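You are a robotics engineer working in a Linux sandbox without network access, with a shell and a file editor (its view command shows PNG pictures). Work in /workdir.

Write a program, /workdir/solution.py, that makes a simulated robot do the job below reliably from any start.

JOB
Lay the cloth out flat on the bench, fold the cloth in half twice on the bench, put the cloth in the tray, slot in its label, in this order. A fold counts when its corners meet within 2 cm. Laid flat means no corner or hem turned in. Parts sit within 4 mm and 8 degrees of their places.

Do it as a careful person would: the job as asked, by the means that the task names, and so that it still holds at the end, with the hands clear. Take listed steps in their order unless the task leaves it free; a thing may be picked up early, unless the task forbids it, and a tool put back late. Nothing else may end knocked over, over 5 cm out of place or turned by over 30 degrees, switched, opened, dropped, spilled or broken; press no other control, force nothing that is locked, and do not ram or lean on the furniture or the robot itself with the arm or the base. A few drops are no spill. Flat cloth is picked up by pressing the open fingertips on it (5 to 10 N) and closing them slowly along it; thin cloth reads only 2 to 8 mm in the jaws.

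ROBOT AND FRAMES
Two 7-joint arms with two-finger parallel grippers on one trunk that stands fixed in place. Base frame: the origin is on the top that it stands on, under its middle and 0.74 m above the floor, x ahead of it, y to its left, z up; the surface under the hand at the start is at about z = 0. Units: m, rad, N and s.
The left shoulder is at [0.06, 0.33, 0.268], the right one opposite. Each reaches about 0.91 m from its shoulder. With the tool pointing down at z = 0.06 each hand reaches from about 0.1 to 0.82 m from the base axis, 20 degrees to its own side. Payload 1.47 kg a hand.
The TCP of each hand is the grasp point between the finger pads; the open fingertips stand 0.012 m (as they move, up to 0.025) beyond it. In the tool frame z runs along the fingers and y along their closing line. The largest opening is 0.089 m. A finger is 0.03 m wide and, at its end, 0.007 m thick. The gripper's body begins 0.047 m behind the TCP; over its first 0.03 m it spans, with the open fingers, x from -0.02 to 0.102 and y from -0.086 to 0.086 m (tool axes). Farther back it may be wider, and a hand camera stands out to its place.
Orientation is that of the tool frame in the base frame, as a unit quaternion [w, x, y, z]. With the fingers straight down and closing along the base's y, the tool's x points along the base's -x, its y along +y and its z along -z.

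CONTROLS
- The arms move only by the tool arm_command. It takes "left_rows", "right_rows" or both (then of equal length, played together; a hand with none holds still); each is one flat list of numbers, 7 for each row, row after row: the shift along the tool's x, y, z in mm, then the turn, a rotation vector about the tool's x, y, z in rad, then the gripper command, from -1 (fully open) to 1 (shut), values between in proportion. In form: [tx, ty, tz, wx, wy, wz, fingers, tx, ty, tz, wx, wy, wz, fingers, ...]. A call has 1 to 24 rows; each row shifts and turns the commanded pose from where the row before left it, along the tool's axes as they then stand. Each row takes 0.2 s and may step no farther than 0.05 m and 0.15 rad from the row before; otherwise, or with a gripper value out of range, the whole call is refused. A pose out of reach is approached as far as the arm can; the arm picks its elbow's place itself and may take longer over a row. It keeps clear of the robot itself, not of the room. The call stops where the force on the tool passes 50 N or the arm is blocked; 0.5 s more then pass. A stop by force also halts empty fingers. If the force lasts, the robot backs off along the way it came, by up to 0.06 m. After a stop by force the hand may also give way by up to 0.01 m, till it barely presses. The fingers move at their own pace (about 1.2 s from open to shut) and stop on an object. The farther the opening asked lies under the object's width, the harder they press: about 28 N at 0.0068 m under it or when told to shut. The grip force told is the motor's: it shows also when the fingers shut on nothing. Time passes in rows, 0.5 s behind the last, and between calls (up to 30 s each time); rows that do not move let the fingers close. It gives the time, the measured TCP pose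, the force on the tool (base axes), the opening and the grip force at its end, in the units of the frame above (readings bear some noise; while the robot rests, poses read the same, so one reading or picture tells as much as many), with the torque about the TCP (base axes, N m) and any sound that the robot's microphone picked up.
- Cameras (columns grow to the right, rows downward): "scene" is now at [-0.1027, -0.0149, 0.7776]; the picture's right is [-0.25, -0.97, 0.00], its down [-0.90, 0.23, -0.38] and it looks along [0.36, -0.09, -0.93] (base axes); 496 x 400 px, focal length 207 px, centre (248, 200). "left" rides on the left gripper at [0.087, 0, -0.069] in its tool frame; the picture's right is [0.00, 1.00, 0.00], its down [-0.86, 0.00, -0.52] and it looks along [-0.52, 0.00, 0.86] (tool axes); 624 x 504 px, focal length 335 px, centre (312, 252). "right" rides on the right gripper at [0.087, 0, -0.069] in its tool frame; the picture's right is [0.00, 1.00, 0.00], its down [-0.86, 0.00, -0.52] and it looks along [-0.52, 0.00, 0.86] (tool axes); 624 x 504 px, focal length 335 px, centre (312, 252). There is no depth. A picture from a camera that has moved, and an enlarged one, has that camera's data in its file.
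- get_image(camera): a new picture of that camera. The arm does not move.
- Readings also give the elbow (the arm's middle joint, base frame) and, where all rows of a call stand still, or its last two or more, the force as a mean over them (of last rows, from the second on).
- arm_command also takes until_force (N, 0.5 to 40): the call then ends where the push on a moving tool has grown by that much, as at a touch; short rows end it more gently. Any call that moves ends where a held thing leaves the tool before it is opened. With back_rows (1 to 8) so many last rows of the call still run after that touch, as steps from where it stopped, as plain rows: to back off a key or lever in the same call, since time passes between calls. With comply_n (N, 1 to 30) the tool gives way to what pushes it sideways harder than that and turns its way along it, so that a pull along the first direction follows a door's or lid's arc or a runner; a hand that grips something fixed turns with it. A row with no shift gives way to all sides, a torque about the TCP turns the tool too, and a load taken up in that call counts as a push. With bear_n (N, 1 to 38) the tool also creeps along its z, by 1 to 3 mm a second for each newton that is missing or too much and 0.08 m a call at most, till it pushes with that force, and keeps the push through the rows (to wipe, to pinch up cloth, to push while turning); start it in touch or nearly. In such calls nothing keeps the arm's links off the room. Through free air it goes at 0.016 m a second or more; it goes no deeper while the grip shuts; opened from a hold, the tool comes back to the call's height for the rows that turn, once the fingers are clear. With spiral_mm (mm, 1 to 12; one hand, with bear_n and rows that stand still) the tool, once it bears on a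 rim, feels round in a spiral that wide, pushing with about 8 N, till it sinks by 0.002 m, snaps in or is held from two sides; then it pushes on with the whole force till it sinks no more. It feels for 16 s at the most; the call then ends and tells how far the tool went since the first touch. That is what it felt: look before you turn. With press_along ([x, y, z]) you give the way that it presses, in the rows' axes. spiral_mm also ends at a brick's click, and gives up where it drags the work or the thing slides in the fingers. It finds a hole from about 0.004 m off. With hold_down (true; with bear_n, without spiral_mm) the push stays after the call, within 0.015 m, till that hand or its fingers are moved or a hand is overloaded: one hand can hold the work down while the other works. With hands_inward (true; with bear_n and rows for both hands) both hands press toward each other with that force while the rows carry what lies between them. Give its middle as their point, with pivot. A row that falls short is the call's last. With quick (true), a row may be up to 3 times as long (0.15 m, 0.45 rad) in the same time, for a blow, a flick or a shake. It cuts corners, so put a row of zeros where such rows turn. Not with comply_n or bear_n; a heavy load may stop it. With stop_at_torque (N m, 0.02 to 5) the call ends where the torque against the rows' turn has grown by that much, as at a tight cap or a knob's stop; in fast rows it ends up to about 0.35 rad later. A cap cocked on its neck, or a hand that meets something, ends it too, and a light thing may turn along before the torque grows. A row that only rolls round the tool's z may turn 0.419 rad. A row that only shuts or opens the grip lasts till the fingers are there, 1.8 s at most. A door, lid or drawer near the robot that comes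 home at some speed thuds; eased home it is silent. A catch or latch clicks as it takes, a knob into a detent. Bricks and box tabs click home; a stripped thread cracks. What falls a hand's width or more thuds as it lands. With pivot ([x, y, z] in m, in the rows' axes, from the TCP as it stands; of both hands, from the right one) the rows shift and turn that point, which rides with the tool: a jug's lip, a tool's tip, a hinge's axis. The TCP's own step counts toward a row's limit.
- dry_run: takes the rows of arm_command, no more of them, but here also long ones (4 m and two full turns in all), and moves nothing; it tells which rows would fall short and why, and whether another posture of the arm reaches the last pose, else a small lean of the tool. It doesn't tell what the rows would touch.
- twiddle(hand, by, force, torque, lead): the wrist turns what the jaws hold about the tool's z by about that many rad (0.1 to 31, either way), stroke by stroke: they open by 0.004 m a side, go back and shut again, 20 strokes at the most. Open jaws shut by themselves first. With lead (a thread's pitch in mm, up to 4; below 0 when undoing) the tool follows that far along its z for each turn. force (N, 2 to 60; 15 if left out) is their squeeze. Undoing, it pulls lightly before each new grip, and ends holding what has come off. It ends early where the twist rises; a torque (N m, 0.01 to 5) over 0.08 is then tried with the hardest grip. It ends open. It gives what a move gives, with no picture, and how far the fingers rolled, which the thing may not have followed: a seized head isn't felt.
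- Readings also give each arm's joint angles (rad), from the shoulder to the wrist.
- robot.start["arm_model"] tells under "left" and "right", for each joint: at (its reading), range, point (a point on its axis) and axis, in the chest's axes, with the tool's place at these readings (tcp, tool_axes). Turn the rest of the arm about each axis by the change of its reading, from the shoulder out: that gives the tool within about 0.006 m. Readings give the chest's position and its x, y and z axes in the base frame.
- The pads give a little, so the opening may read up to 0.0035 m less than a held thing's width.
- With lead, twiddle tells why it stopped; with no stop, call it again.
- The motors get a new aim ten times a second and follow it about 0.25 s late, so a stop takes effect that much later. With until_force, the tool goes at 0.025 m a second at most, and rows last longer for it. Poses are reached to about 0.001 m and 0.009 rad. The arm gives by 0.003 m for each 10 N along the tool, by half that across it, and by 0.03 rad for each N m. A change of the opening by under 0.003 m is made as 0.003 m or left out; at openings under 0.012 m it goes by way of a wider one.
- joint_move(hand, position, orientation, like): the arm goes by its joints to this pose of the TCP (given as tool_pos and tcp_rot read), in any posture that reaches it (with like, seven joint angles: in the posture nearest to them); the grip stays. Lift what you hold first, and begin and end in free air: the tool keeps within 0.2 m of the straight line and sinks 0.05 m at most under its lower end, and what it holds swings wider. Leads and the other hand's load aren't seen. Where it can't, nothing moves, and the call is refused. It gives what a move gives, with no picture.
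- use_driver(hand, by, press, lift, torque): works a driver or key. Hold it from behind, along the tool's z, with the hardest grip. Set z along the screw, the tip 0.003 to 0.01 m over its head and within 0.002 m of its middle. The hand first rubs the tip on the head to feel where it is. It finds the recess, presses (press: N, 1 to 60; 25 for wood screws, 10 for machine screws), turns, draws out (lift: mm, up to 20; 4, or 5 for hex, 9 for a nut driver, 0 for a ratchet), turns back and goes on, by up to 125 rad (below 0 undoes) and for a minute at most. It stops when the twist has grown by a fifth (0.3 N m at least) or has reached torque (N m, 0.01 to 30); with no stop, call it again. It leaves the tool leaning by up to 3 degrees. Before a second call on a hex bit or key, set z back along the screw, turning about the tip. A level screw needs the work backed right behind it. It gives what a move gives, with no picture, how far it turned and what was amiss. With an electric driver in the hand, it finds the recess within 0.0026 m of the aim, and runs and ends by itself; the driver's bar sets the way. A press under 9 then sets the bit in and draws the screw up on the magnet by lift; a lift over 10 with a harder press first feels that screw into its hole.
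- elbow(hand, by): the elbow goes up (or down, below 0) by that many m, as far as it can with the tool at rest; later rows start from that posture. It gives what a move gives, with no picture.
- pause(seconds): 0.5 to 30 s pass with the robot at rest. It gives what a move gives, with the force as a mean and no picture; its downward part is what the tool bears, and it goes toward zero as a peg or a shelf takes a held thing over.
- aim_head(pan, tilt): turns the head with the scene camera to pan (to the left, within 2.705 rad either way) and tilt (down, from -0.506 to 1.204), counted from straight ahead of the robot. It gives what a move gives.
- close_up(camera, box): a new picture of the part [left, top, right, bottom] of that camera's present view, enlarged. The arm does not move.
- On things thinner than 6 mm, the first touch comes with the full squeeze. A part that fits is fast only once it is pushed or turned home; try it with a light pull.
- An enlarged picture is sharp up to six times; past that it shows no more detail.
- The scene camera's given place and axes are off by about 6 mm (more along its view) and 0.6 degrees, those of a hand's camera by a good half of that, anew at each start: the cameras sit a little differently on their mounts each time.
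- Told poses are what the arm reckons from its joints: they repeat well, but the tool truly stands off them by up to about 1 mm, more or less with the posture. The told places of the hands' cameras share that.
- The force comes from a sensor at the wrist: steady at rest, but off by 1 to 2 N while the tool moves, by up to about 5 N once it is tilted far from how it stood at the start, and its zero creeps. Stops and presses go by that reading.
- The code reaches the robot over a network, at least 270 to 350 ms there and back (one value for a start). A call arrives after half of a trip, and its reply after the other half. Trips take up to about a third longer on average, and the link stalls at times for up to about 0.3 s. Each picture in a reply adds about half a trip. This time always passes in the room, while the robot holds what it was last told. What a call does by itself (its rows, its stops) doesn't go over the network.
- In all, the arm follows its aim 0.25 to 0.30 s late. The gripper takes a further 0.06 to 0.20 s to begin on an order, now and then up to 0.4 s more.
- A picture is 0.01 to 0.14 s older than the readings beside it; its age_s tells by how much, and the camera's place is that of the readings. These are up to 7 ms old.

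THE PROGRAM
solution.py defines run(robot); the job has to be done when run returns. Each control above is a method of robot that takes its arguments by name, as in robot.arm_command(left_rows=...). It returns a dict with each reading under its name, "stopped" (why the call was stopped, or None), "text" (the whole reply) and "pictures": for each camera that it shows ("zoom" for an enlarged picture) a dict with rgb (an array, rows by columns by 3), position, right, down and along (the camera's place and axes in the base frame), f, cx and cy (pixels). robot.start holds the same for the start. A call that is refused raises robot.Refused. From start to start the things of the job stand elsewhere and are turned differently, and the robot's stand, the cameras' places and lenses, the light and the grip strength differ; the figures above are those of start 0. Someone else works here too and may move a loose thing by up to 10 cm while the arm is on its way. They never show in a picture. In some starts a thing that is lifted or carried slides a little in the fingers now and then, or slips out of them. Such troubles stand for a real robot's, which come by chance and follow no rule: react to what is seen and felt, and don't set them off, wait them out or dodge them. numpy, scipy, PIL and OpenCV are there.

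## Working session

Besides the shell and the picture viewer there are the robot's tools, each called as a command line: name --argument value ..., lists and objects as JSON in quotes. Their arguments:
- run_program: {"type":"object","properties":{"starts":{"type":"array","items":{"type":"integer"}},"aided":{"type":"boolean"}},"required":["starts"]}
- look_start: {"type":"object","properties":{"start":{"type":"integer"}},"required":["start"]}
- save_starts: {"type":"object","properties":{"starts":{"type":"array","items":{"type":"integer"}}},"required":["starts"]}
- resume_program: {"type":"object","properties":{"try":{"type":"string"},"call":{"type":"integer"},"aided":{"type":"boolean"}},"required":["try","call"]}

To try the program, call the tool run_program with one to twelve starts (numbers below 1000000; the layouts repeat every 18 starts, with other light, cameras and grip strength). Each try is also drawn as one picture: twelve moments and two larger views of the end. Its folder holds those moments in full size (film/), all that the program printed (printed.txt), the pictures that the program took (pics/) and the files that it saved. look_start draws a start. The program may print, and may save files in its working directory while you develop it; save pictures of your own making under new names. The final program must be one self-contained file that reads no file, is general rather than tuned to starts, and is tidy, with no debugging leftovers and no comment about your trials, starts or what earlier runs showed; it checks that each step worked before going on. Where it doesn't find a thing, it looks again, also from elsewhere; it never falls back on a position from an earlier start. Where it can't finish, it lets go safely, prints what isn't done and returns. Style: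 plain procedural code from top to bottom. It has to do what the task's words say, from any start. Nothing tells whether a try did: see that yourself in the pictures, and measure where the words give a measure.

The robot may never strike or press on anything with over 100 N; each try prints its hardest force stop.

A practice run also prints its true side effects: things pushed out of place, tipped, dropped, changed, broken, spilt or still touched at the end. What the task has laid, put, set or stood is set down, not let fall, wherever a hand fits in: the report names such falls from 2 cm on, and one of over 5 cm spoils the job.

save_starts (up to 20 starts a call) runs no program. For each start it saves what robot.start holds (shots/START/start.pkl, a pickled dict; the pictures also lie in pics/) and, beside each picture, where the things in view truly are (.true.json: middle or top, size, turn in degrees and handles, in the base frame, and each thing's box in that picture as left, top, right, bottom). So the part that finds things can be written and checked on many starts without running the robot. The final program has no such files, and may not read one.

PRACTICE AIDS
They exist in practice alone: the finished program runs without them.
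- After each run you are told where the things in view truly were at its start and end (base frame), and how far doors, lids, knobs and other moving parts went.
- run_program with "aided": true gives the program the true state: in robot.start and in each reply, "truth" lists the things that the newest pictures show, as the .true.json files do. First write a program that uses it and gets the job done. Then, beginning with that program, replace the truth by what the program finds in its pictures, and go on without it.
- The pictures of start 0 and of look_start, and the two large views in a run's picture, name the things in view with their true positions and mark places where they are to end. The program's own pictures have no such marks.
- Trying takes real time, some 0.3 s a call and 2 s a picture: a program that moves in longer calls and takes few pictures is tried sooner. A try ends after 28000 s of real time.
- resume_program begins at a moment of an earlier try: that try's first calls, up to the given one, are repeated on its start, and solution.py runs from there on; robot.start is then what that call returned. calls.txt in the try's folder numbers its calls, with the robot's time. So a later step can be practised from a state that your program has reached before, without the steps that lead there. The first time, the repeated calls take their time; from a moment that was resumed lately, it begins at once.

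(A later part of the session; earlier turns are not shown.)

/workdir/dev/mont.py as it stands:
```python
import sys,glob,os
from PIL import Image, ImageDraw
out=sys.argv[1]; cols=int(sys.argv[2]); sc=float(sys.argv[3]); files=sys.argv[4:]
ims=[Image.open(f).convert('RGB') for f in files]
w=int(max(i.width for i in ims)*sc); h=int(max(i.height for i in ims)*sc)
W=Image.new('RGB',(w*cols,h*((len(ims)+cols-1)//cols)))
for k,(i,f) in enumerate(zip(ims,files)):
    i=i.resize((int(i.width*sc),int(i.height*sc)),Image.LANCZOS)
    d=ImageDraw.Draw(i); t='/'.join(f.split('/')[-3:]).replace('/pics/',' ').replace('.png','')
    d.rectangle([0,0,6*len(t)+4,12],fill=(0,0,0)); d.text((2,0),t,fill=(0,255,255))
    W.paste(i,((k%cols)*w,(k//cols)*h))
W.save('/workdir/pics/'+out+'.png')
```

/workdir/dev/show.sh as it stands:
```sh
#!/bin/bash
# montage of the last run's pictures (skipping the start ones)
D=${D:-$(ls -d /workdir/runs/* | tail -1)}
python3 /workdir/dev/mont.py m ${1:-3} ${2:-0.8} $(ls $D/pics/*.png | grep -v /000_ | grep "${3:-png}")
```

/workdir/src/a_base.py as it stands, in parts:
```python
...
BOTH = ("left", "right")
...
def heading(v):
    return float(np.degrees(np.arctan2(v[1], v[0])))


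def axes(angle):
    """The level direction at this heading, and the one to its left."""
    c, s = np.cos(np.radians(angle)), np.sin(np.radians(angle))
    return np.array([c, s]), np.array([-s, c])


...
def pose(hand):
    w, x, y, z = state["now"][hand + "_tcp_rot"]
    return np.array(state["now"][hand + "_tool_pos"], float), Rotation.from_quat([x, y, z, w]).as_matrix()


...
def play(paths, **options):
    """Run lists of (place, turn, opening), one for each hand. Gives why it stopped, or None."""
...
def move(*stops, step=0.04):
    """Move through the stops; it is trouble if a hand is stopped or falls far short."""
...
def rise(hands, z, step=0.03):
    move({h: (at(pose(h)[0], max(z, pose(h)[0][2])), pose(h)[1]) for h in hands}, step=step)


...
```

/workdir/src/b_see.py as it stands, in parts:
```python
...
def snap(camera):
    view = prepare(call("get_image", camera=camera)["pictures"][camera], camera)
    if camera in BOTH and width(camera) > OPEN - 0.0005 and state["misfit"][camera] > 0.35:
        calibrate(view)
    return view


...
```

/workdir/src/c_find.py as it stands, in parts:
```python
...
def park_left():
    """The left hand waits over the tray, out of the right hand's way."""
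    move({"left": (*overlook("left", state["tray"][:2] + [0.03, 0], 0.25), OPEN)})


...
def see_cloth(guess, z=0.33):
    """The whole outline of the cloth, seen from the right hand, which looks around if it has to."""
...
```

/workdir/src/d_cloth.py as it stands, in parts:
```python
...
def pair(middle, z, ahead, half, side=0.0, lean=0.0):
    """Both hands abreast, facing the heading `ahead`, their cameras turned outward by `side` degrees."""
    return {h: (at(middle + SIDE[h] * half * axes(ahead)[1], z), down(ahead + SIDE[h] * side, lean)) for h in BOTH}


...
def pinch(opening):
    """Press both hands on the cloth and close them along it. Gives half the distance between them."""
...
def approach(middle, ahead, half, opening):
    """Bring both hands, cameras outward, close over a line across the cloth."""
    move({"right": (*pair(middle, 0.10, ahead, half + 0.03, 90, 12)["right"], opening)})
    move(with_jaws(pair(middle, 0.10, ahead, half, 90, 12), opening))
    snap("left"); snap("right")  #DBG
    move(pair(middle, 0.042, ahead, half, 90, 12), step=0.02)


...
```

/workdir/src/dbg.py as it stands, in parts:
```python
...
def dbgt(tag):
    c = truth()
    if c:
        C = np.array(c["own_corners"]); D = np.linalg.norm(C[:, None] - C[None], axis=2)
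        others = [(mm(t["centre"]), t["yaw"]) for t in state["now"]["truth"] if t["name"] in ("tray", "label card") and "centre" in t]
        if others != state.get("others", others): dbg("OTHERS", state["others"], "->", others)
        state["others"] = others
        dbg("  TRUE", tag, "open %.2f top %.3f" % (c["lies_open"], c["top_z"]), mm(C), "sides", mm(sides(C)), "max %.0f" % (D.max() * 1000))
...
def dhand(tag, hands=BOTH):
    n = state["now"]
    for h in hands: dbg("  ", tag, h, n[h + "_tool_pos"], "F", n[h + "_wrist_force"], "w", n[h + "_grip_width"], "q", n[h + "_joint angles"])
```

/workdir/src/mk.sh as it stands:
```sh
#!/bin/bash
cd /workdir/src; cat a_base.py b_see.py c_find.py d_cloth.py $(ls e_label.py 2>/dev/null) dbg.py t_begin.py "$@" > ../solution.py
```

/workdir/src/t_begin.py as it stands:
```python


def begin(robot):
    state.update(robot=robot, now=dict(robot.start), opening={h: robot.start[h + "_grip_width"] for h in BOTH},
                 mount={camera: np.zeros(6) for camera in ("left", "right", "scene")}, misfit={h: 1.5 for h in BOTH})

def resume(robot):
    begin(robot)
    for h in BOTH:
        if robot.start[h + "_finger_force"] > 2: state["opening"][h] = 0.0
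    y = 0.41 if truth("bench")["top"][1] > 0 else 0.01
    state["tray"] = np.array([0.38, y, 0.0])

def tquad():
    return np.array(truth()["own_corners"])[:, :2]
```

```bash
cd /workdir/runs && ls 032_start22 032_start22/pics | head -80; cat 032_start22/printed.txt | cut -c1-220
```

```text
032_start22:
calls.txt
film
film.png
pics
printed.txt
solution.py

032_start22/pics:
000_left.json
000_left.png
000_right.json
000_right.png
000_scene.json
000_scene.png
002_left.json
002_left.png
006_right.json
006_right.png
016_right.json
016_right.png
020_left.json
020_left.png
021_right.json
021_right.png
032_left.json
032_left.png
033_right.json
033_right.png
041_left.json
041_left.png
042_right.json
042_right.png
046_right.json
046_right.png
054_right.json
054_right.png
059_left.json
059_left.png
060_right.json
060_right.png
068_left.json
068_left.png
069_right.json
069_right.png
074_left.json
074_left.png
075_right.json
075_right.png
079_right.json
079_right.png
083_left.json
083_left.png
084_right.json
084_right.png
092_left.json
092_left.png
093_right.json
093_right.png
095_left.json
095_left.png
096_right.json
096_right.png
099_left.json
099_left.png
100_right.json
100_right.png
106_left.json
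106_left.png
[0] find scene 2 0.79 [  0.3939   0.0096 269.9867]
[4] swing left [0.4709 0.0096 0.25  ] [0.653, 0.157, 0.009, 1.789, 0.002, 1.196, 0.661] None
[4] calibrate left [-2.8  2.6  1.4 -0.7  2.4  1.5] 0.32
[4] find left 2 0.89 [0.3794 0.0101 0.1955]
[10] swing right [ 0.3769 -0.7327  0.33  ] [-0.922, 0.119, 0.016, 1.607, 0.002, 1.415, -0.908] None
[11] calibrate right [-0.4 -1.2  6.2  1.2 -1.   1.1] 1.54
[11]   TRUE seen open 0.59 top 0.030 [[334, -832, 3], [365, -625, 5], [75, -610, 1], [68, -747, 1]] sides [209, 290, 137, 279] max 341
[11] seen [[336, -831], [365, -625], [75, -612], [68, -757]] [208, 290, 146, 278] 0.0483
[18] touch right [ 0.2198 -0.6419  0.0257]
[31] calibrate right [-0.6 -1.3  6.3  0.9  0.4  0.1] 1.27
[31]   TRUE seen open 0.95 top 0.008 [[524, -467, 3], [539, -189, 5], [239, -173, 1], [249, -453, 1]] sides [278, 300, 280, 275] max 409
[31] seen [[523, -467], [536, -188], [242, -176], [249, -453]] [279, 295, 277, 275] 0.0775
[31] flat? True
[36]   TRUE corners open 0.95 top 0.008 [[524, -467, 3], [539, -189, 5], [239, -173, 1], [249, -453, 1]] sides [278, 300, 280, 275] max 409
[36] far corners [523, -468] [539, -187]
[40] touch left [ 0.5328 -0.2108  0.027 ]
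[42] touch right [ 0.5205 -0.4444  0.0262]
[50]    pinch left [0.5329, -0.2136, 0.0267] F [-0.3, -1.0, 7.5] w 0.0028 q [0.834, 1.251, 0.058, 0.648, -0.054, 1.241, 0.813]
[50]    pinch right [0.5216, -0.4431, 0.026] F [-0.9, 1.9, 7.7] w 0.0028 q [-0.211, 0.365, -0.03, 2.224, 0.021, 0.555, -0.208]
[54] short left [ 0.4252 -0.2026  0.32  ] [-0.0011  0.0007 -0.007 ]
[54] short right [ 0.4948 -0.4173  0.32  ] [-0.0025 -0.0001 -0.0033]
[54]    lifted left [0.4241, -0.2019, 0.313] F [-0.2, -0.4, -0.2] w 0.0025 q [0.967, 0.754, 0.014, 0.707, -0.014, 1.689, 1.283]
[54]    lifted right [0.4923, -0.4174, 0.3167] F [0.0, 0.5, 0.2] w 0.002 q [-0.183, -0.131, -0.014, 1.93, -0.007, 1.34, -0.508]
[61]    laid left [0.33, -0.234, 0.1152] F [0.1, -0.1, 0.1] w 0.0025 q [1.084, 0.632, 0.052, 1.487, -0.037, 1.019, 1.461]
[61]    laid right [0.4004, -0.4477, 0.1143] F [0.0, 0.2, 0.1] w 0.002 q [-0.215, -0.183, -0.122, 2.597, -0.028, 0.726, -0.627]
[61]   TRUE corners open 0.50 top 0.100 [[409, -448, 77], [334, -228, 78], [375, -184, 2], [441, -456, 1]] sides [232, 97, 280, 83] max 280
[61] far corners [443, -456] [375, -184]
[77]   TRUE seen open 0.50 top 0.015 [[452, -453, 2], [378, -185, 2], [379, -175, 1], [440, -460, 1]] sides [278, 10, 291, 14] max 291
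[77] seen [[451, -455], [377, -177], [234, -211], [312, -502]] [288, 147, 300, 147] 0.0402
[83] touch right [ 0.3438 -0.3356  0.0203]
[93] calibrate right [-0.3 -1.6  6.  -3.  -2.   1.2] 11.81
[93]   TRUE seen open 0.50 top 0.014 [[551, -178, 2], [272, -178, 2], [263, -175, 1], [555, -194, 1]] sides [279, 10, 293, 17] max 293
[93] seen [[554, -326], [554, -179], [266, -177], [259, -323]] [146, 288, 147, 294] 0.0400
[106] touch left [ 0.41   -0.2009  0.0262]
[109] touch right [ 0.4085 -0.3026  0.0252]
[118]    pinch left [0.4112, -0.2026, 0.0297] F [-0.1, -0.3, 7.3] w 0.0036 q [1.002, 0.709, -0.042, 1.681, 0.248, 0.592, 2.339]
[118]    pinch right [0.41, -0.3033, 0.0287] F [0.7, 0.7, 6.2] w 0.0036 q [-0.127, 0.059, 0.147, 2.665, 0.473, 0.454, 1.171]
[121] short left [ 0.3695 -0.2016  0.17  ] [-0.0006  0.0014 -0.0065]
[121] short right [ 0.3686 -0.3003  0.17  ] [-0.0015 -0.0001 -0.0036]
[121]    lifted left [0.3689, -0.2002, 0.1635] F [0.0, -0.3, 0.0] w 0.0031 q [1.068, 0.422, -0.068, 1.721, 0.194, 0.84, 2.454]
[121]    lifted right [0.3671, -0.3004, 0.1664] F [0.1, 0.5, -0.4] w 0.0036 q [-0.161, -0.483, 0.122, 2.684, 0.325, 0.974, 1.333]
[121]   TRUE hang open 0.09 top 0.164 [[377, -179, 21], [349, -198, 19], [348, -196, 12], [362, -193, 15]] sides [34, 7, 15, 21] max 35
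[139] calibrate right [-0.7 -0.5  5.9  7.8 -0.2 -2.2] 1.14
[139]   TRUE seen open 0.26 top 0.028 [[420, -166, 1], [393, -187, 2], [390, -187, 1], [402, -190, 1]] sides [34, 3, 12, 30] max 37
[139] seen [[532, -326], [537, -185], [393, -186], [387, -334]] [141, 144, 148, 146] 0.0206
[151] touch left [ 0.5149 -0.208   0.0289]
[153] touch right [ 0.5124 -0.3004  0.0275]
[158]    pinch left [0.5157, -0.2115, 0.031] F [0.1, -1.8, 7.2] w 0.0056 q [0.859, 0.953, -0.035, 1.229, 0.241, 0.813, 2.211]
[158]    pinch right [0.5131, -0.2995, 0.0294] F [0.1, 1.7, 7.7] w 0.0039 q [-0.106, 0.309, 0.115, 2.307, 0.337, 0.543, 1.323]
[161] short left [ 0.4553 -0.2093  0.2   ] [-0.0005  0.0021 -0.0073]
[161] short right [ 0.452  -0.2953  0.2   ] [-0.001  -0.0004 -0.0045]
[161]    lifted left [0.4548, -0.2072, 0.1927] F [-0.5, -0.7, 0.1] w 0.0036 q [0.942, 0.595, -0.066, 1.363, 0.202, 1.038, 2.337]
[161]    lifted right [0.451, -0.2957, 0.1955] F [0.1, 1.2, -0.2] w 0.0036 q [-0.106, -0.218, 0.086, 2.377, 0.269, 1.002, 1.442]
[161]   TRUE hang open 0.06 top 0.194 [[459, -171, 67], [450, -200, 65], [450, -196, 58], [455, -195, 59]] sides [30, 8, 5, 26] max 30
[165]   TRUE over tray open 0.06 top 0.203 [[312, 93, 76], [309, 64, 73], [308, 68, 66], [312, 71, 67]] sides [29, 8, 5, 24] max 29
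[171]    laid left [0.4338, 0.0524, 0.0507] F [-0.6, -0.6, 2.3] w 0.0036 q [0.827, 0.246, -0.216, 2.349, 0.494, 0.478, 1.759]
[171]    laid right [0.4346, -0.0322, 0.0502] F [0.0, 0.7, 1.5] w 0.0039 q [0.131, 0.305, 0.489, 2.323, 0.087, 0.431, 2.079]
[171]   TRUE laid open 0.18 top 0.053 [[350, 98, 15], [337, 68, 17], [335, 71, 16], [337, 74, 15]] sides [33, 4, 4, 27] max 33
[183]   TRUE in tray open 0.24 top 0.039 [[350, 99, 15], [334, 71, 17], [333, 73, 16], [335, 76, 15]] sides [32, 2, 4, 27] max 32
```

```bash
cd /workdir/runs && for r in 009 012 013; do echo == $r; cat ${r}_start0/printed.txt | cut -c1-220; ls ${r}_start0/pics | grep png | tr '\n' ' '; ls ${r}_start0; done
```

```text
== 009
  go left t=30.8 [ 0.5087 -0.2271  0.12  ] err mm [0.6 0.2 1.9] rot 0.005 F [-0.3, 0.0, 0.4] w 0.0304 0.1
  go right t=30.8 [ 0.4895 -0.4683  0.12  ] err mm [-0.3  0.   0.4] rot 0.006 F [-0.2, 0.0, 0.2] w 0.0297 0.0
  go left t=32.3 [ 0.5087 -0.2271  0.04  ] err mm [-0.2  0.6 -1.9] rot 0.003 F [-0.4, 0.3, -0.5] w 0.03 0.1
  go right t=32.3 [ 0.4895 -0.4683  0.04  ] err mm [ 0.1 -0.6  0.1] rot 0.004 F [-0.1, 0.2, 0.1] w 0.0297 0.1
stopped: stopped in row 7 (left hand): the force on the tool changed by as much
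   touch left t=34.4 [0.5082, -0.2267, 0.0267] F [-0.4, -0.2, 0.6] w 0.0304 0.0
stopped: stopped in row 7 (right hand): the force on the tool changed by as muc
   touch right t=36.6 [0.4894, -0.469, 0.0263] F [-0.2, 0.3, 1.1] w 0.0297 0.0
   shut left t=47.1 [0.5096, -0.2283, 0.0261] F [-0.7, 0.1, 6.8] w 0.002 27.9
   shut right t=47.1 [0.4908, -0.4694, 0.0256] F [-0.3, -0.3, 6.9] w 0.002 27.4
pic a left open 0.92 top 0.013 C [[502, -490, 0], [521, -212, 1], [251, -181, 1], [241, -462, 1]] sides [279.0, 272.0, 281.0, 262.0] {}
   mid left t=51.4 [0.3823, -0.2156, 0.1159] F [-0.2, 0.2, 0.2] w 0.002 28.3
   mid right t=51.4 [0.3727, -0.4589, 0.1174] F [-0.1, -0.1, 0.2] w 0.002 27.6
pic a left open 0.55 top 0.103 C [[381, -480, 83], [386, -198, 79], [250, -181, 1], [242, -462, 1]] sides [282.0, 158.0, 281.0, 162.0] {}
   end left t=55.6 [0.2557, -0.2057, 0.0356] F [-0.8, -0.3, 1.7] w 0.002 27.9
   end right t=55.6 [0.2574, -0.4494, 0.0353] F [0.1, -0.1, 0.9] w 0.002 28.5
pic a left open 0.44 top 0.022 C [[266, -471, 2], [265, -189, 3], [239, -182, 1], [241, -462, 1]] sides [282.0, 27.0, 280.0, 27.0] {}
pic a left open 0.45 top 0.023 C [[270, -473, 4], [268, -185, 5], [240, -180, 1], [242, -463, 1]] sides [288.0, 29.0, 283.0, 30.0] {}
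  go left t=61.1 [ 0.256  -0.2058  0.09  ] err mm [ 0.3 -0.3  0.6] rot 0.005 F [-0.4, -0.5, 0.1] w 0.0399 0.0
  go right t=61.1 [ 0.2569 -0.4498  0.09  ] err mm [-0.7  0.3  0.1] rot 0.005 F [-0.1, 0.2, 0.0] w 0.0399 0.0
  go left t=64.2 [0.4 0.  0.2] err mm [-0.4 -1.8 -0.1] rot 0.003 F [-0.4, 0.0, 0.6] w 0.0399 0.0
  go right t=64.2 [ 0.42 -0.42  0.3 ] err mm [-1.2  0.  -0.1] rot 0.005 F [-0.4, 0.1, 0.3] w 0.0884 0.0
pic e right open 0.45 top 0.023 C [[270, -473, 4], [268, -185, 5], [240, -180, 1], [242, -463, 1]] sides [288.0, 29.0, 283.0, 30.0] {}
65.30837440490723
014_right.png 023_left.png 024_right.png 026_left.png 027_right.png 030_left.png 031_right.png 034_left.png 035_right.png 039_right.png calls.txt
film
film.png
pics
printed.txt
solution.py
== 012
  jmove left t=4.4 [0.77 0.   0.   1.98 0.   1.16 0.77] 0.0000 [0.803, 0.003, -0.033, 1.97, 0.0, 1.169, 0.768] [0.4001, -0.0003, 0.2502] None
  jmove right t=8.9 [-1.07 -0.38 -0.    2.75 -0.    0.77 -0.55] 0.0000 [-1.056, -0.377, -0.017, 2.752, -0.003, 0.77, -0.55] [0.2085, -0.6016, 0.1201] None
  go right t=10.8 [ 0.2086 -0.6018  0.04  ] err mm [-0.6 -0.4 -0.4] rot 0.008 F [0.0, 0.1, 0.2] w 0.0 10.8
stopped: stopped in row 7 (right hand): the force on the tool changed by as muc
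   touch right t=13.0 [0.2086, -0.6029, 0.0258] F [0.1, 0.0, 1.0] w 0.0 19.0
   slid right t=16.9 [0.4404, -0.5614, 0.0255] F [-1.0, 0.0, 3.2] w 0.0 18.5
   slid right t=19.6 [0.4606, -0.4502, 0.0255] F [-0.1, -1.3, 4.8] w 0.0 18.6
   slid right t=23.9 [0.3653, -0.1988, 0.0255] F [0.1, -0.9, 3.4] w 0.0 18.5
  go right t=25.5 [ 0.3653 -0.1988  0.1   ] err mm [-0.5 -0.5 -1.4] rot 0.007 F [0.1, -0.1, 0.0] w 0.0759 0.0
  go right t=27.8 [ 0.5  -0.33  0.33] err mm [-0.1 -0.5 -0.7] rot 0.006 F [0.0, -0.1, 0.2] w 0.0884 0.1
pic e right open 0.95 top 0.008 C [[509, -470, 3], [516, -191, 5], [219, -181, 1], [233, -462, 1]] sides [279.0, 297.0, 281.0, 276.0] {}
43.054667234420776
  go right t=30.4 [ 0.5046 -0.4479  0.12  ] err mm [ 0.8 -0.6  0.5] rot 0.003 F [-0.1, -0.1, 0.4] w 0.0297 0.1
  go left t=32.8 [ 0.5194 -0.2131  0.12  ] err mm [-0.5  0.9 -1.1] rot 0.007 F [-0.2, 0.0, -0.3] w 0.03 0.0
  go left t=34.3 [ 0.5194 -0.2131  0.035 ] err mm [ 1.3 -1.   1.5] rot 0.005 F [0.0, -0.2, -0.3] w 0.03 0.1
  go right t=34.3 [ 0.5046 -0.4479  0.035 ] err mm [-0.2  0.2 -0.2] rot 0.005 F [0.1, 0.1, 0.3] w 0.0297 0.1
stopped: stopped in row 5 (left hand): the force on the tool changed by as much
   touch left t=36.2 [0.52, -0.2146, 0.0264] F [0.2, -0.4, 0.5] w 0.03 0.1
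stopped: stopped in row 5 (right hand): the force on the tool changed by as muc
   touch right t=38.1 [0.5044, -0.4478, 0.0262] F [0.1, 0.1, 0.8] w 0.0297 0.0
open 0.95 top 0.008 C [[509, -470, 0], [517, -190, 0], [219, -181, 1], [233, -462, 1]] sides [280.0, 298.0, 281.0, 276.0] {}
   shut left t=48.1 [0.5208, -0.2166, 0.0259] F [-1.0, -1.0, 7.0] w 0.0023 4.3
   shut right t=48.1 [0.5063, -0.4474, 0.0256] F [0.2, 1.0, 7.2] w 0.002 27.5
open 0.93 top 0.012 C [[511, -457, 0], [517, -207, 0], [220, -181, 1], [233, -462, 1]] sides [250.0, 298.0, 281.0, 278.0] {}
   mid left t=52.4 [0.3634, -0.2083, 0.1133] F [-0.1, -3.0, -0.2] w 0.0026 4.5
   mid right t=52.4 [0.3608, -0.4424, 0.1165] F [0.0, 2.9, -0.1] w 0.002 27.7
open 0.52 top 0.102 C [[368, -446, 79], [359, -205, 76], [219, -181, 1], [233, -462, 1]] sides [241.0, 161.0, 281.0, 157.0] {}
stopped: stopped in row 8 (right hand): the arm was blocked (forearm on somethi
   end left t=56.9 [0.2646, -0.2066, 0.0933] F [-0.5, -2.2, -0.3] w 0.0026 4.4
   end right t=56.9 [0.2733, -0.4394, 0.0927] F [-0.1, 2.3, 0.0] w 0.002 27.7
open 0.39 top 0.079 C [[280, -442, 55], [262, -202, 57], [219, -181, 1], [233, -462, 1]] sides [241.0, 74.0, 281.0, 74.0] {}
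open 0.40 top 0.019 C [[295, -459, 3], [283, -190, 3], [219, -181, 1], [233, -462, 1]] sides [269.0, 65.0, 281.0, 62.0] {}
stopped: stopped in row 2 (right hand): the arm was blocked (forearm on somethi
  go left t=62.1 [ 0.2081 -0.2026  0.09  ] err mm [56.  -2.7  5.1] rot 0.010 F [-1.0, -0.7, -0.7] w 0.0297 0.0
  go right t=62.1 [ 0.2199 -0.4397  0.09  ] err mm [51.1  2.1  2.3] rot 0.012 F [0.1, -0.1, -0.1] w 0.03 0.0
open 0.40 top 0.019 C [[295, -459, 3], [283, -190, 3], [219, -181, 1], [233, -462, 1]] sides [269.0, 65.0, 281.0, 62.0] {}
122.73568344116211
000_left.png 000_right.png 000_scene.png 013_right.png 021_zoom.png 022_zoom.png 025_zoom.png 026_zoom.png 028_zoom.png 029_zoom.png 032_zoom.png 033_zoom.png 036_zoom.png 037_zoom.png 039_zoom.png 040_zoom.png calls.txt
film
film.png
pics
printed.txt
solution.py
== 013
  go left t=31.8 [ 0.4936 -0.2083  0.12  ] err mm [ 0.  -0.2 -0.1] rot 0.003 F [-0.5, 0.1, 0.4] w 0.03 0.1
  go right t=31.8 [ 0.4875 -0.4514  0.12  ] err mm [ 0.8 -0.3  1.2] rot 0.004 F [0.0, 0.1, 0.2] w 0.0297 0.0
  go left t=33.2 [ 0.4936 -0.2083  0.035 ] err mm [0.4 0.4 0.5] rot 0.002 F [0.2, -0.1, -0.1] w 0.03 0.1
  go right t=33.2 [ 0.4875 -0.4514  0.035 ] err mm [-0.5 -0.2  0. ] rot 0.004 F [0.2, 0.1, 0.2] w 0.0297 0.1
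stopped: stopped in row 5 (left hand): the force on the tool changed by as much
   touch left t=35.1 [0.4937, -0.2088, 0.0266] F [0.1, 0.1, 0.8] w 0.03 0.0
stopped: stopped in row 5 (right hand): the force on the tool changed by as muc
   touch right t=36.9 [0.4868, -0.4516, 0.0263] F [0.0, 0.1, 1.2] w 0.0297 0.0
   shut left t=47.2 [0.4944, -0.2106, 0.0261] F [-1.1, -0.1, 7.1] w 0.0023 6.5
   shut right t=47.2 [0.4892, -0.4524, 0.0256] F [-0.6, 0.2, 7.0] w 0.002 27.4
   carry left t=50.8 [0.4242, -0.19, 0.3054] F [-0.1, -0.5, 0.6] w 0.0023 6.8
   carry right t=50.8 [0.4955, -0.4192, 0.3062] F [-0.1, 0.1, 0.0] w 0.002 27.6
pic a left open 0.13 top 0.292 C [[503, -437, 270], [421, -171, 268], [401, -171, 16], [495, -425, 29]] sides [278.0, 253.0, 271.0, 241.0] {}
open 0.13 top 0.292 C [[503, -437, 269], [421, -170, 268], [399, -174, 16], [495, -426, 29]] sides [279.0, 253.0, 270.0, 240.0] {}
   carry left t=56.5 [0.2613, -0.2418, 0.149] F [-0.2, -0.5, 0.1] w 0.0023 6.7
   carry right t=56.5 [0.3361, -0.4734, 0.1501] F [0.0, 0.0, 0.3] w 0.002 28.0
pic a left open 0.58 top 0.136 C [[344, -491, 113], [259, -222, 112], [410, -164, 2], [483, -439, 1]] sides [282.0, 196.0, 285.0, 186.0] {}
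open 0.58 top 0.136 C [[344, -491, 113], [259, -222, 112], [410, -164, 2], [483, -439, 1]] sides [282.0, 196.0, 285.0, 186.0] {}
   carry left t=62.5 [0.4011, -0.1871, 0.0336] F [-0.5, 0.2, 0.4] w 0.0023 6.7
   carry right t=62.5 [0.4645, -0.4219, 0.035] F [0.3, -0.5, 4.1] w 0.002 28.2
pic a left open 0.47 top 0.020 C [[465, -441, 1], [405, -166, 2], [421, -160, 1], [479, -438, 1]] sides [281.0, 17.0, 284.0, 14.0] {}
   rel left t=67.7 [0.4012, -0.1876, 0.0933] F [-0.3, -0.1, -0.1] w 0.0304 0.1
   rel right t=67.7 [0.4625, -0.4213, 0.0932] F [-0.1, -0.1, 0.0] w 0.03 0.1
pic a left open 0.48 top 0.025 C [[474, -441, 3], [419, -161, 2], [421, -160, 1], [480, -438, 1]] sides [285.0, 2.0, 284.0, 7.0] {}
  go left t=70.5 [0.4 0.  0.2] err mm [-0.1  0.4 -1.2] rot 0.007 F [-0.2, -0.2, 0.0] w 0.0304 0.0
  go right t=70.5 [ 0.42 -0.42  0.3 ] err mm [ 0.  -0.5 -0.1] rot 0.010 F [0.0, -0.1, 0.2] w 0.0884 0.2
pic e right open 0.48 top 0.025 C [[474, -441, 3], [419, -161, 2], [421, -160, 1], [480, -438, 1]] sides [285.0, 2.0, 284.0, 7.0] {}
69.46297669410706
014_right.png 024_left.png 025_scene.png 026_zoom.png 028_left.png 030_right.png 031_zoom.png 034_left.png 035_right.png 039_left.png 040_right.png 042_right.png calls.txt
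film
film.png
pics
printed.txt
solution.py
```

```bash
cd /workdir && D=runs/009_start0 dev/show.sh 3 0.8 && cp pics/m.png pics/m1.png && D=runs/013_start0 dev/show.sh 3 0.8 && cp pics/m.png pics/m2.png && D=runs/032_start22 dev/show.sh 4 0.62
```

```text
(no output)
```

View /workdir/pics/m1.png

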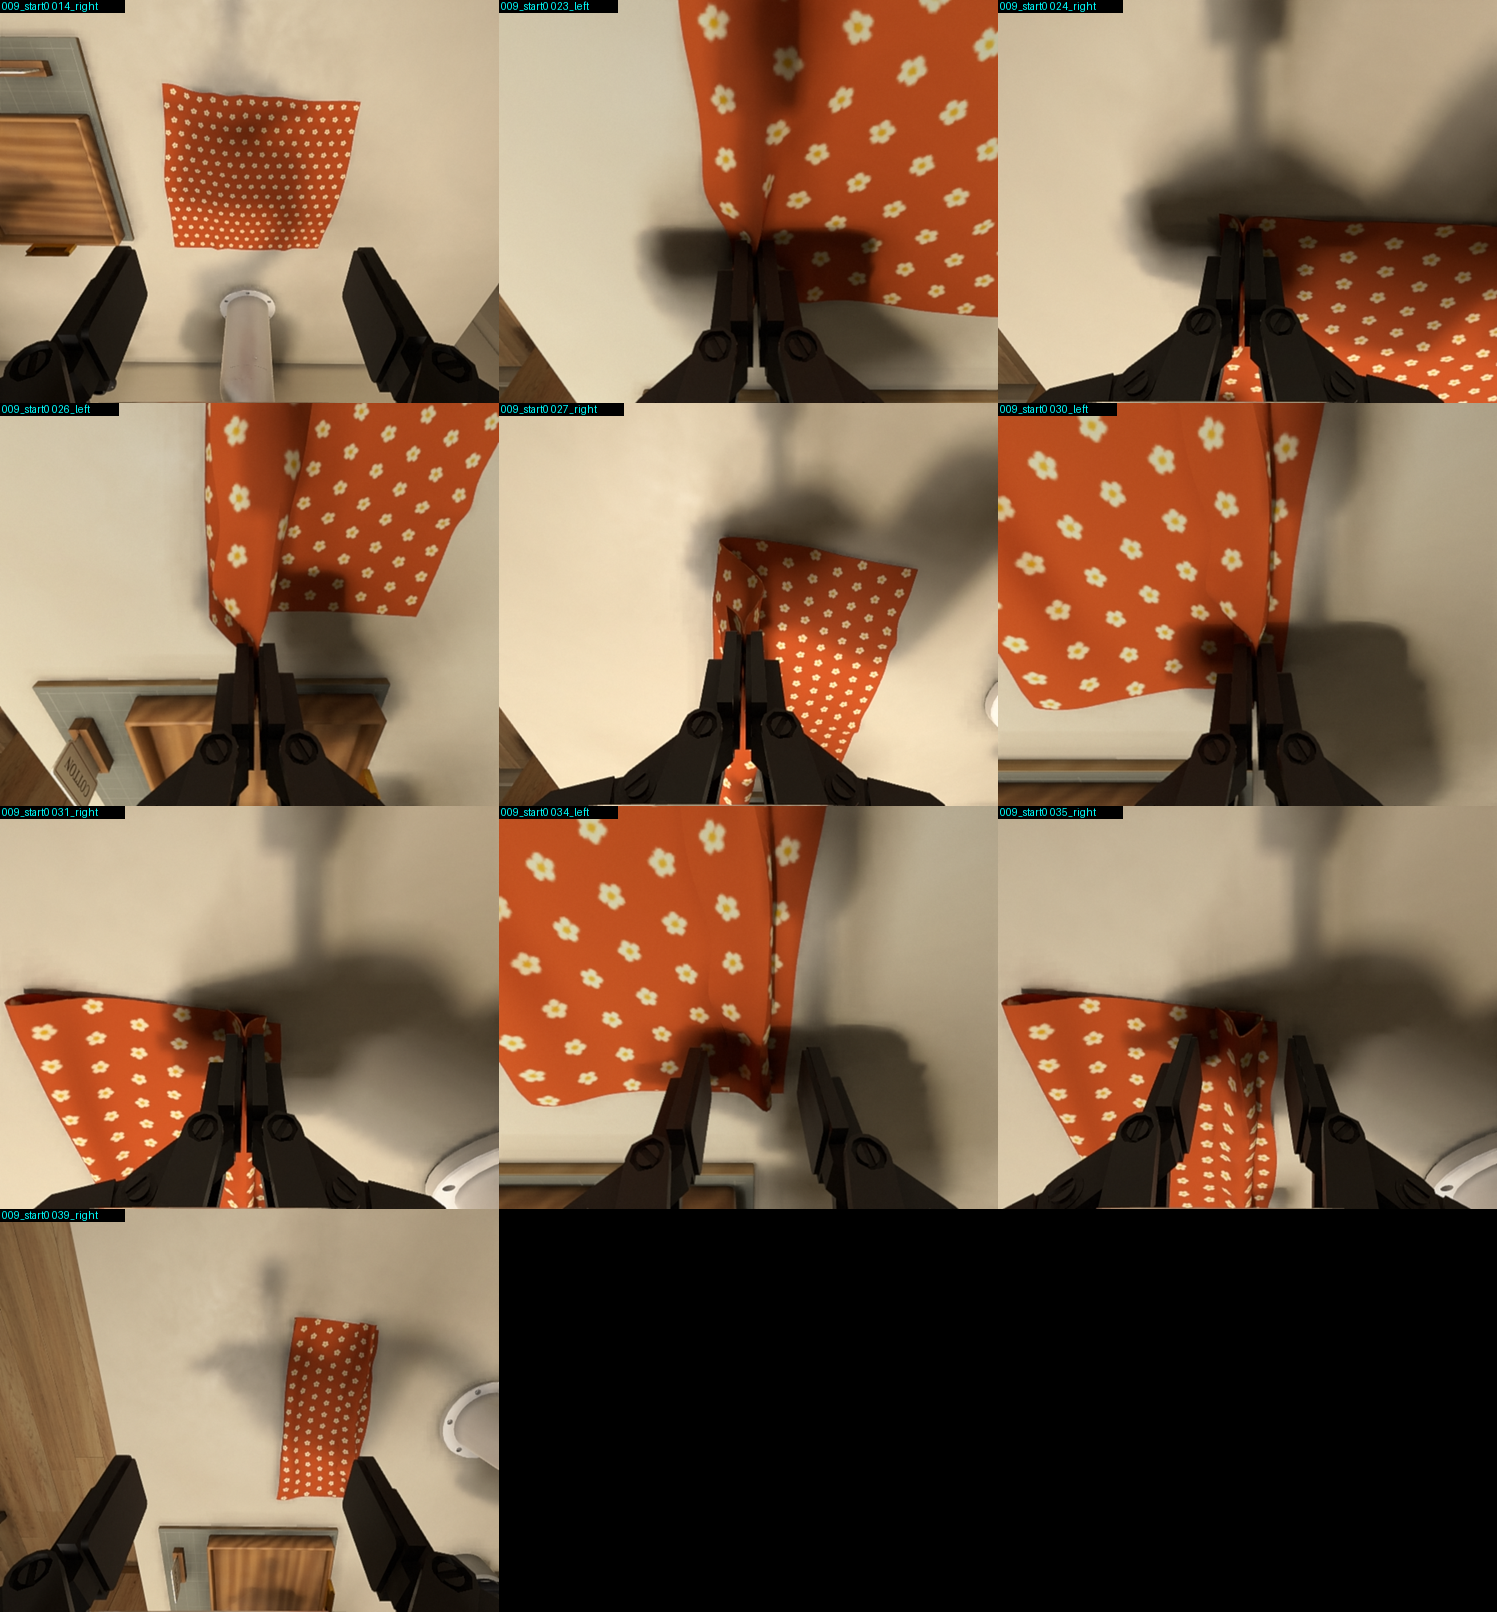

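View /workdir/pics/m.png

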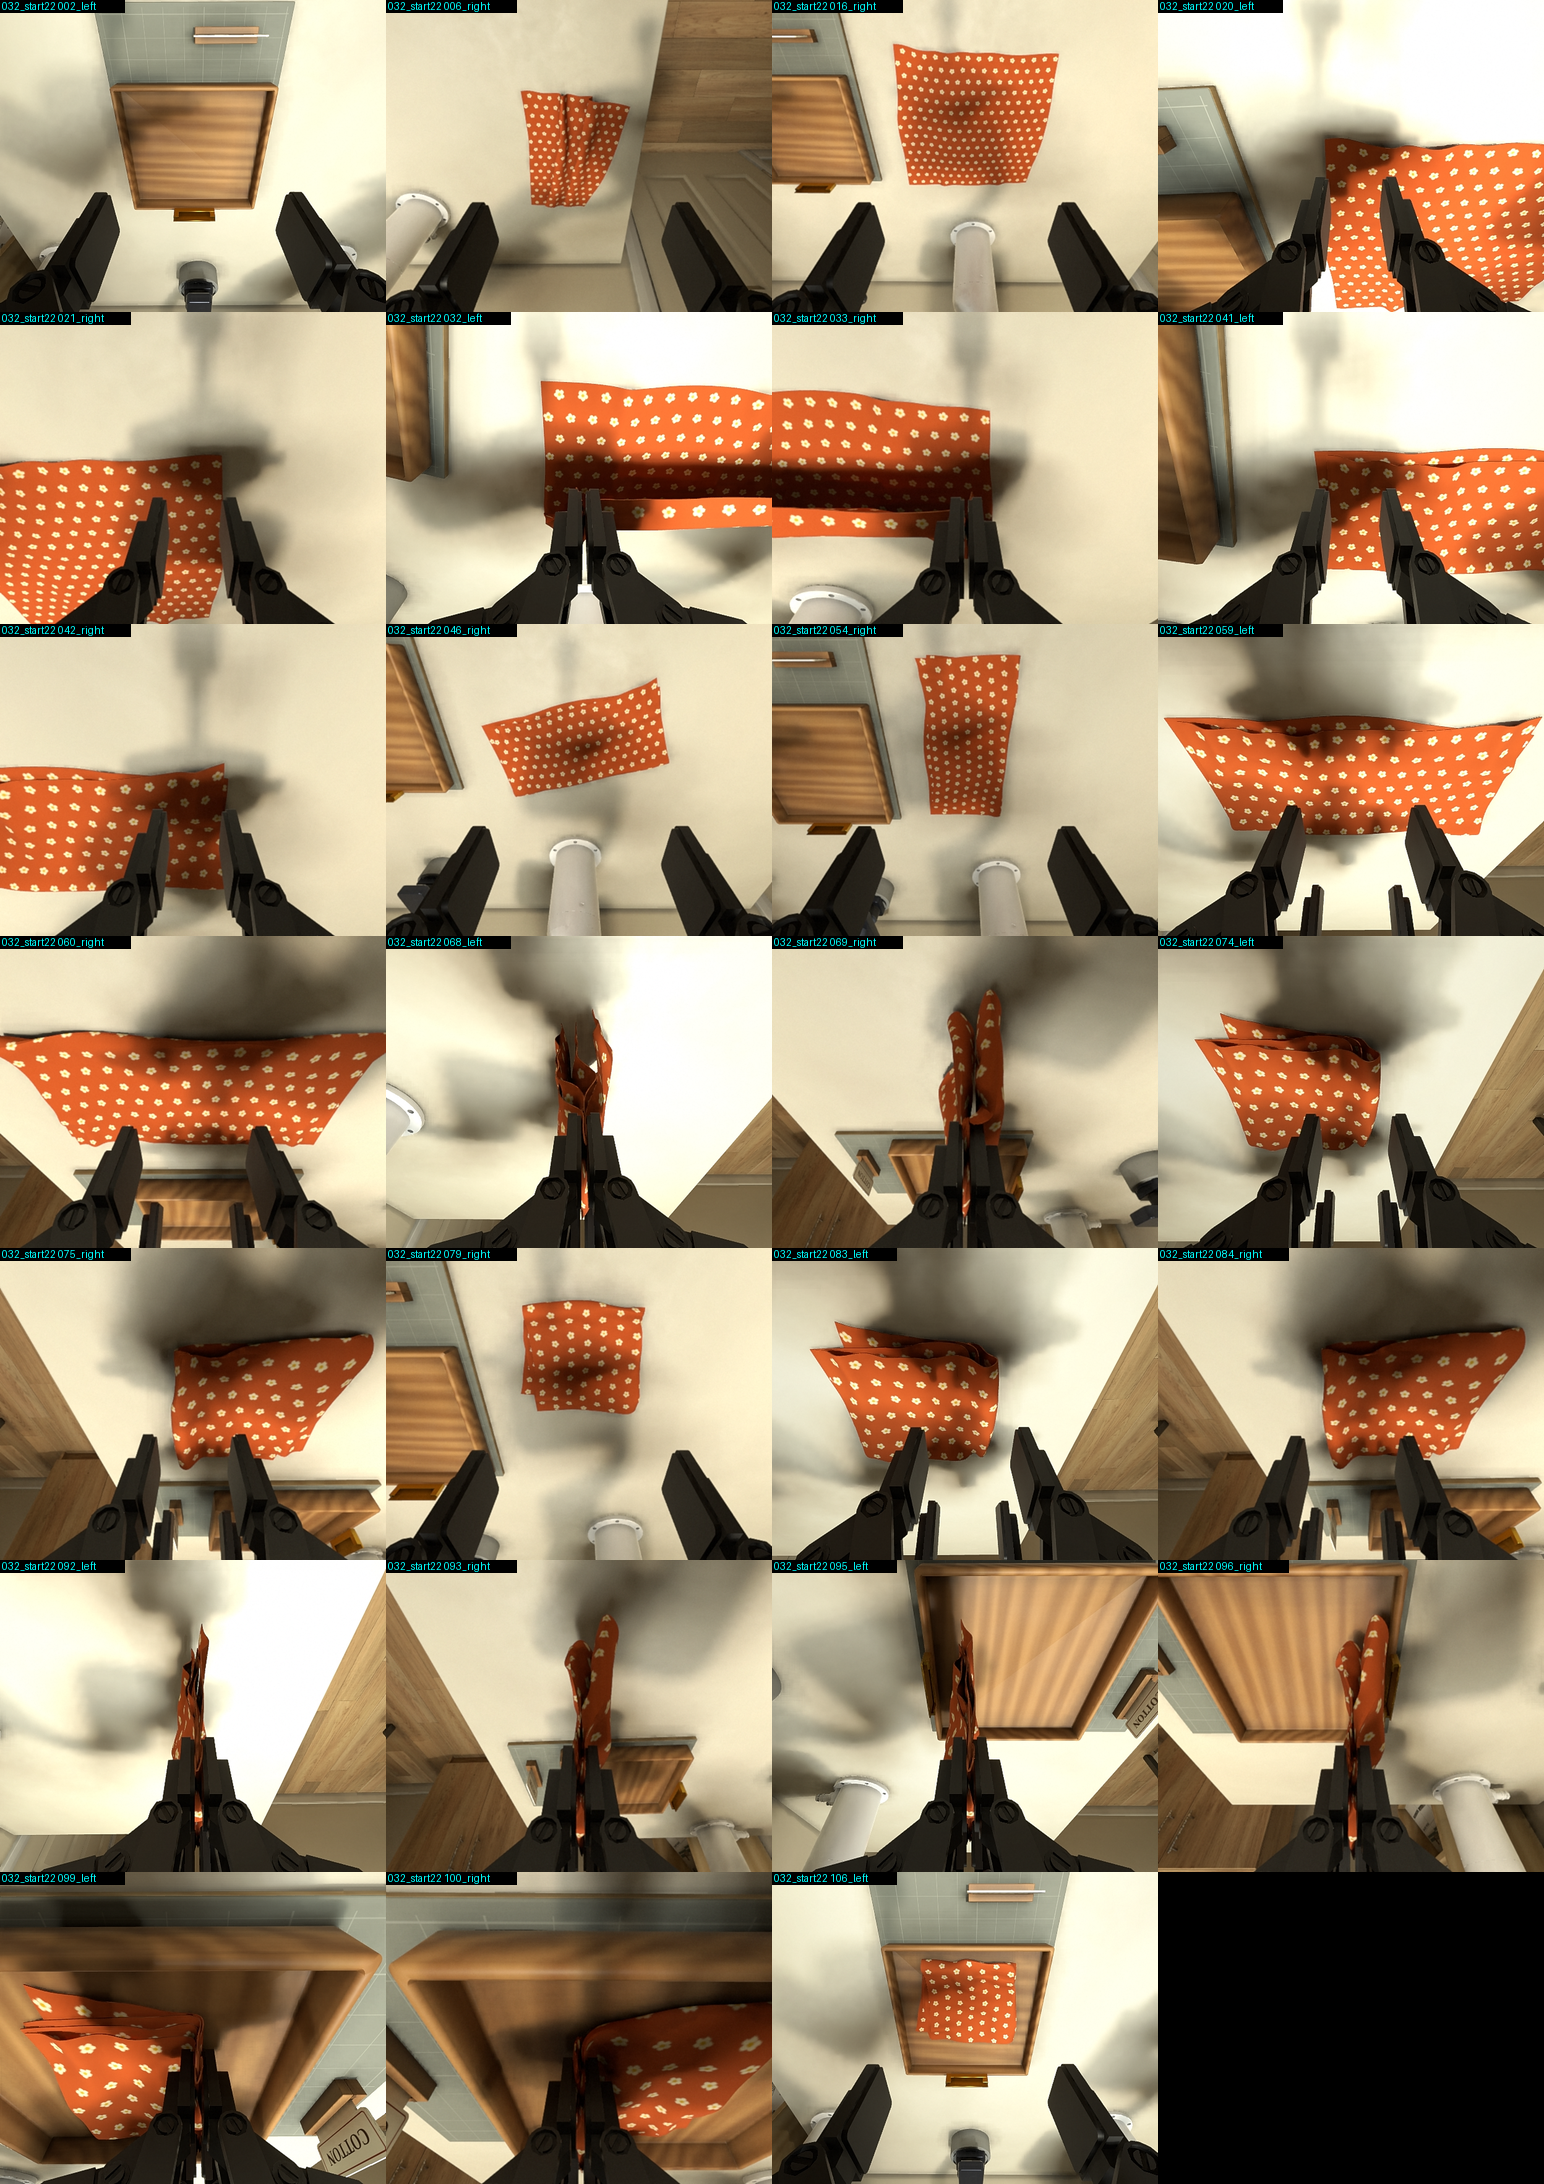

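```bash
cd /workdir/src && sed -n 1,22p ../runs/032_start22/calls.txt | cut -c1-150; cat > t_x.py <<'EOF'

def lay(o, ahead, half, steps, tag=False):
    u = axes(ahead)[0]
    for f, z in steps:
        move(pair(o + f * u, z, ahead, half, 90, 12), step=0.012); snap("left"); dbgt("%.3f %.3f" % (f, z))

def run(robot):
    resume(robot)
    quad = tquad()
    r, l = (quad[0] + quad[3]) / 2, (quad[1] + quad[2]) / 2
    ahead = heading(l - r) - 90
    u, v = axes(ahead)
    middle, half = (l + r) / 2, np.linalg.norm(l - r) / 2 - 0.012
    approach(middle, ahead, half, 0.04)
    half = pinch(0.04) - 0.001
    snap("left"); snap("right"); dbgt("pinched")
    top = np.array([0.33, -0.30]); turned = 10
    move(pair(middle, 0.05, ahead, half, 90, 12), pair(middle, 0.17, ahead, half, 90, 12), pair(top, 0.185, turned, half, 90, 12), step=0.015)
    dhand("lifted"); snap("left"); snap("right"); dbgt("hang")
    lay(top, turned, half, ((0.015, 0.16), (0.05, 0.145), (0.09, 0.115), (0.14, 0.07), (0.18, 0.035), (0.19, 0.033)))
    dhand("laid"); snap("right")
    play({h: [(*pose(h), 0.035)] * 3 for h in BOTH})
    rise(BOTH, 0.10, 0.015); snap("left"); snap("right"); dbgt("up")
    park_left()
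    see_cloth(top + [0.12, 0], 0.28)
EOF
./mk.sh t_x.py
```

```text
1 4.4 s joint_move
2 4.7 s get_image
3 10.0 s joint_move
4 11.1 s arm_command
5 11.4 s get_image
6 14.3 s arm_command
7 17.5 s arm_command
8 23.2 s arm_command
9 26.9 s arm_command
10 28.4 s arm_command
11 30.6 s arm_command
12 30.9 s get_image
13 33.5 s arm_command
14 35.9 s arm_command
15 36.3 s get_image
16 36.7 s get_image
17 38.4 s arm_command
18 40.4 s arm_command
19 42.4 s arm_command
20 50.3 s arm_command
21 54.1 s arm_command
22 59.7 s arm_command
```

resume_program --try "032_start22" --call 16 --aided true

```text
start 22: the program ran to its end; ended at 92 s after 33 calls; force stops 0; side effects: none; picture: runs/034_start22/film.png
truly, at the start (base frame, m): cloth middle [0.213, -0.71, 0.006], its own corners [[0.334, -0.832, 0.003], [0.365, -0.625, 0.005], [0.075, -0.61, 0.001], [0.068, -0.747, 0.001]], 59% lying open; bench top [0.225, -0.22, 0.0], turned 90.0 degrees; tray top [0.38, 0.01, 0.014], turned 90.0 degrees; label card middle [0.55, -0.03, 0.035], turned 90.0 degrees; tray middle [0.38, 0.01, 0.037], turned 90.0 degrees; fabric project board middle [0.42, 0.01, 0.012], turned 90.0 degrees
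truly, at the end (base frame, m): cloth middle [0.454, -0.284, 0.002], its own corners [[0.434, -0.441, 0.001], [0.365, -0.164, 0.001], [0.356, -0.14, 0.001], [0.4, -0.424, 0.001]], 53% lying open; bench top [0.225, -0.22, 0.0], turned 90.0 degrees; tray top [0.38, 0.01, 0.014], turned 90.0 degrees; label card middle [0.55, -0.03, 0.035], turned 90.0 degrees; tray middle [0.38, 0.01, 0.037], turned 90.0 degrees; fabric project board middle [0.42, 0.01, 0.012], turned 90.0 degrees
9  -0.1939  0.0289]
[51] touch right [ 0.3872 -0.4483  0.028 ]
[59]    pinch left [0.3895, -0.1964, 0.0289] F [-1.4, -0.3, 6.6] w 0.0025 q [1.084, 0.665, -0.105, 1.763, 0.328, 0.56, 2.302]
[59]    pinch right [0.3884, -0.4475, 0.028] F [-0.6, 1.2, 7.4] w 0.002 q [-0.25, 0.087, -0.157, 2.611, 0.387, 0.553, 0.833]
[59]   TRUE pinched open 0.86 top 0.018 [[500, -479, 3], [523, -192, 5], [263, -165, 1], [255, -451, 1]] sides [288, 261, 286, 247] max 393
[64] short left [ 0.3084 -0.1773  0.185 ] [-0.0004  0.0009 -0.0044]
[64] short right [ 0.3516 -0.4227  0.185 ] [-0.0012 -0.0003 -0.0041]
[64]    lifted left [0.308, -0.1764, 0.1806] F [-0.1, -0.2, 0.3] w 0.002 q [1.264, 0.229, -0.178, 1.958, 0.154, 0.766, 2.74]
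[64]    lifted right [0.3504, -0.423, 0.1809] F [0.1, 0.5, 0.1] w 0.002 q [-0.265, -0.424, -0.155, 2.576, 0.129, 1.105, 0.929]
[64]   TRUE hang open 0.11 top 0.168 [[362, -453, 45], [328, -175, 18], [288, -155, 20], [336, -430, 13]] sides [281, 45, 279, 47] max 308
[67]   TRUE 0.015 0.160 open 0.12 top 0.147 [[378, -452, 25], [342, -171, 1], [301, -154, 1], [348, -429, 1]] sides [284, 44, 279, 45] max 309
[69]   TRUE 0.050 0.145 open 0.23 top 0.132 [[411, -444, 8], [335, -168, 1], [298, -160, 5], [348, -427, 1]] sides [286, 38, 272, 66] max 306
[72]   TRUE 0.090 0.115 open 0.34 top 0.103 [[412, -447, 1], [335, -169, 1], [323, -139, 1], [349, -425, 1]] sides [288, 32, 287, 67] max 321
[74]   TRUE 0.140 0.070 open 0.49 top 0.057 [[414, -445, 1], [337, -170, 1], [325, -140, 1], [361, -425, 1]] sides [286, 32, 287, 57] max 318
[77]   TRUE 0.180 0.035 open 0.53 top 0.022 [[429, -441, 1], [358, -165, 1], [347, -141, 1], [391, -425, 1]] sides [285, 26, 287, 41] max 311
[78]   TRUE 0.190 0.033 open 0.52 top 0.021 [[435, -441, 1], [365, -164, 1], [356, -140, 1], [400, -424, 1]] sides [286, 26, 287, 39] max 311
[78]    laid left [0.4954, -0.1448, 0.0334] F [-0.3, -0.2, 0.6] w 0.0025 q [0.911, 0.726, -0.129, 1.641, 0.346, 0.632, 2.3]
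[78]    laid right [0.5381, -0.3897, 0.0338] F [0.2, 0.2, 0.2] w 0.002 q [-0.14, 0.403, -0.051, 2.114, 0.323, 0.728, 0.951]
[83]   TRUE up open 0.53 top 0.016 [[434, -441, 1], [365, -164, 1], [356, -140, 1], [400, -424, 1]] sides [285, 26, 287, 38] max 311
[91] calibrate right [-0.6 -1.4  6.  -0.3  0.8 -0.3] 2.82
[91]   TRUE seen open 0.53 top 0.016 [[434, -441, 1], [365, -164, 1], [356, -140, 1], [400, -424, 1]] sides [285, 26, 287, 38] max 311
[91] seen [[548, -421], [497, -122], [353, -141], [398, -428]] [304, 146, 291, 150] 0.0441
```

```bash
cd /workdir && head -8 runs/034_start22/printed.txt | cut -c1-200; dev/show.sh 4 0.62
```

```text
[48] touch left [ 0.389  -0.1939  0.0289]
[51] touch right [ 0.3872 -0.4483  0.028 ]
[59]    pinch left [0.3895, -0.1964, 0.0289] F [-1.4, -0.3, 6.6] w 0.0025 q [1.084, 0.665, -0.105, 1.763, 0.328, 0.56, 2.302]
[59]    pinch right [0.3884, -0.4475, 0.028] F [-0.6, 1.2, 7.4] w 0.002 q [-0.25, 0.087, -0.157, 2.611, 0.387, 0.553, 0.833]
[59]   TRUE pinched open 0.86 top 0.018 [[500, -479, 3], [523, -192, 5], [263, -165, 1], [255, -451, 1]] sides [288, 261, 286, 247] max 393
[64] short left [ 0.3084 -0.1773  0.185 ] [-0.0004  0.0009 -0.0044]
[64] short right [ 0.3516 -0.4227  0.185 ] [-0.0012 -0.0003 -0.0041]
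[64]    lifted left [0.308, -0.1764, 0.1806] F [-0.1, -0.2, 0.3] w 0.002 q [1.264, 0.229, -0.178, 1.958, 0.154, 0.766, 2.74]
```

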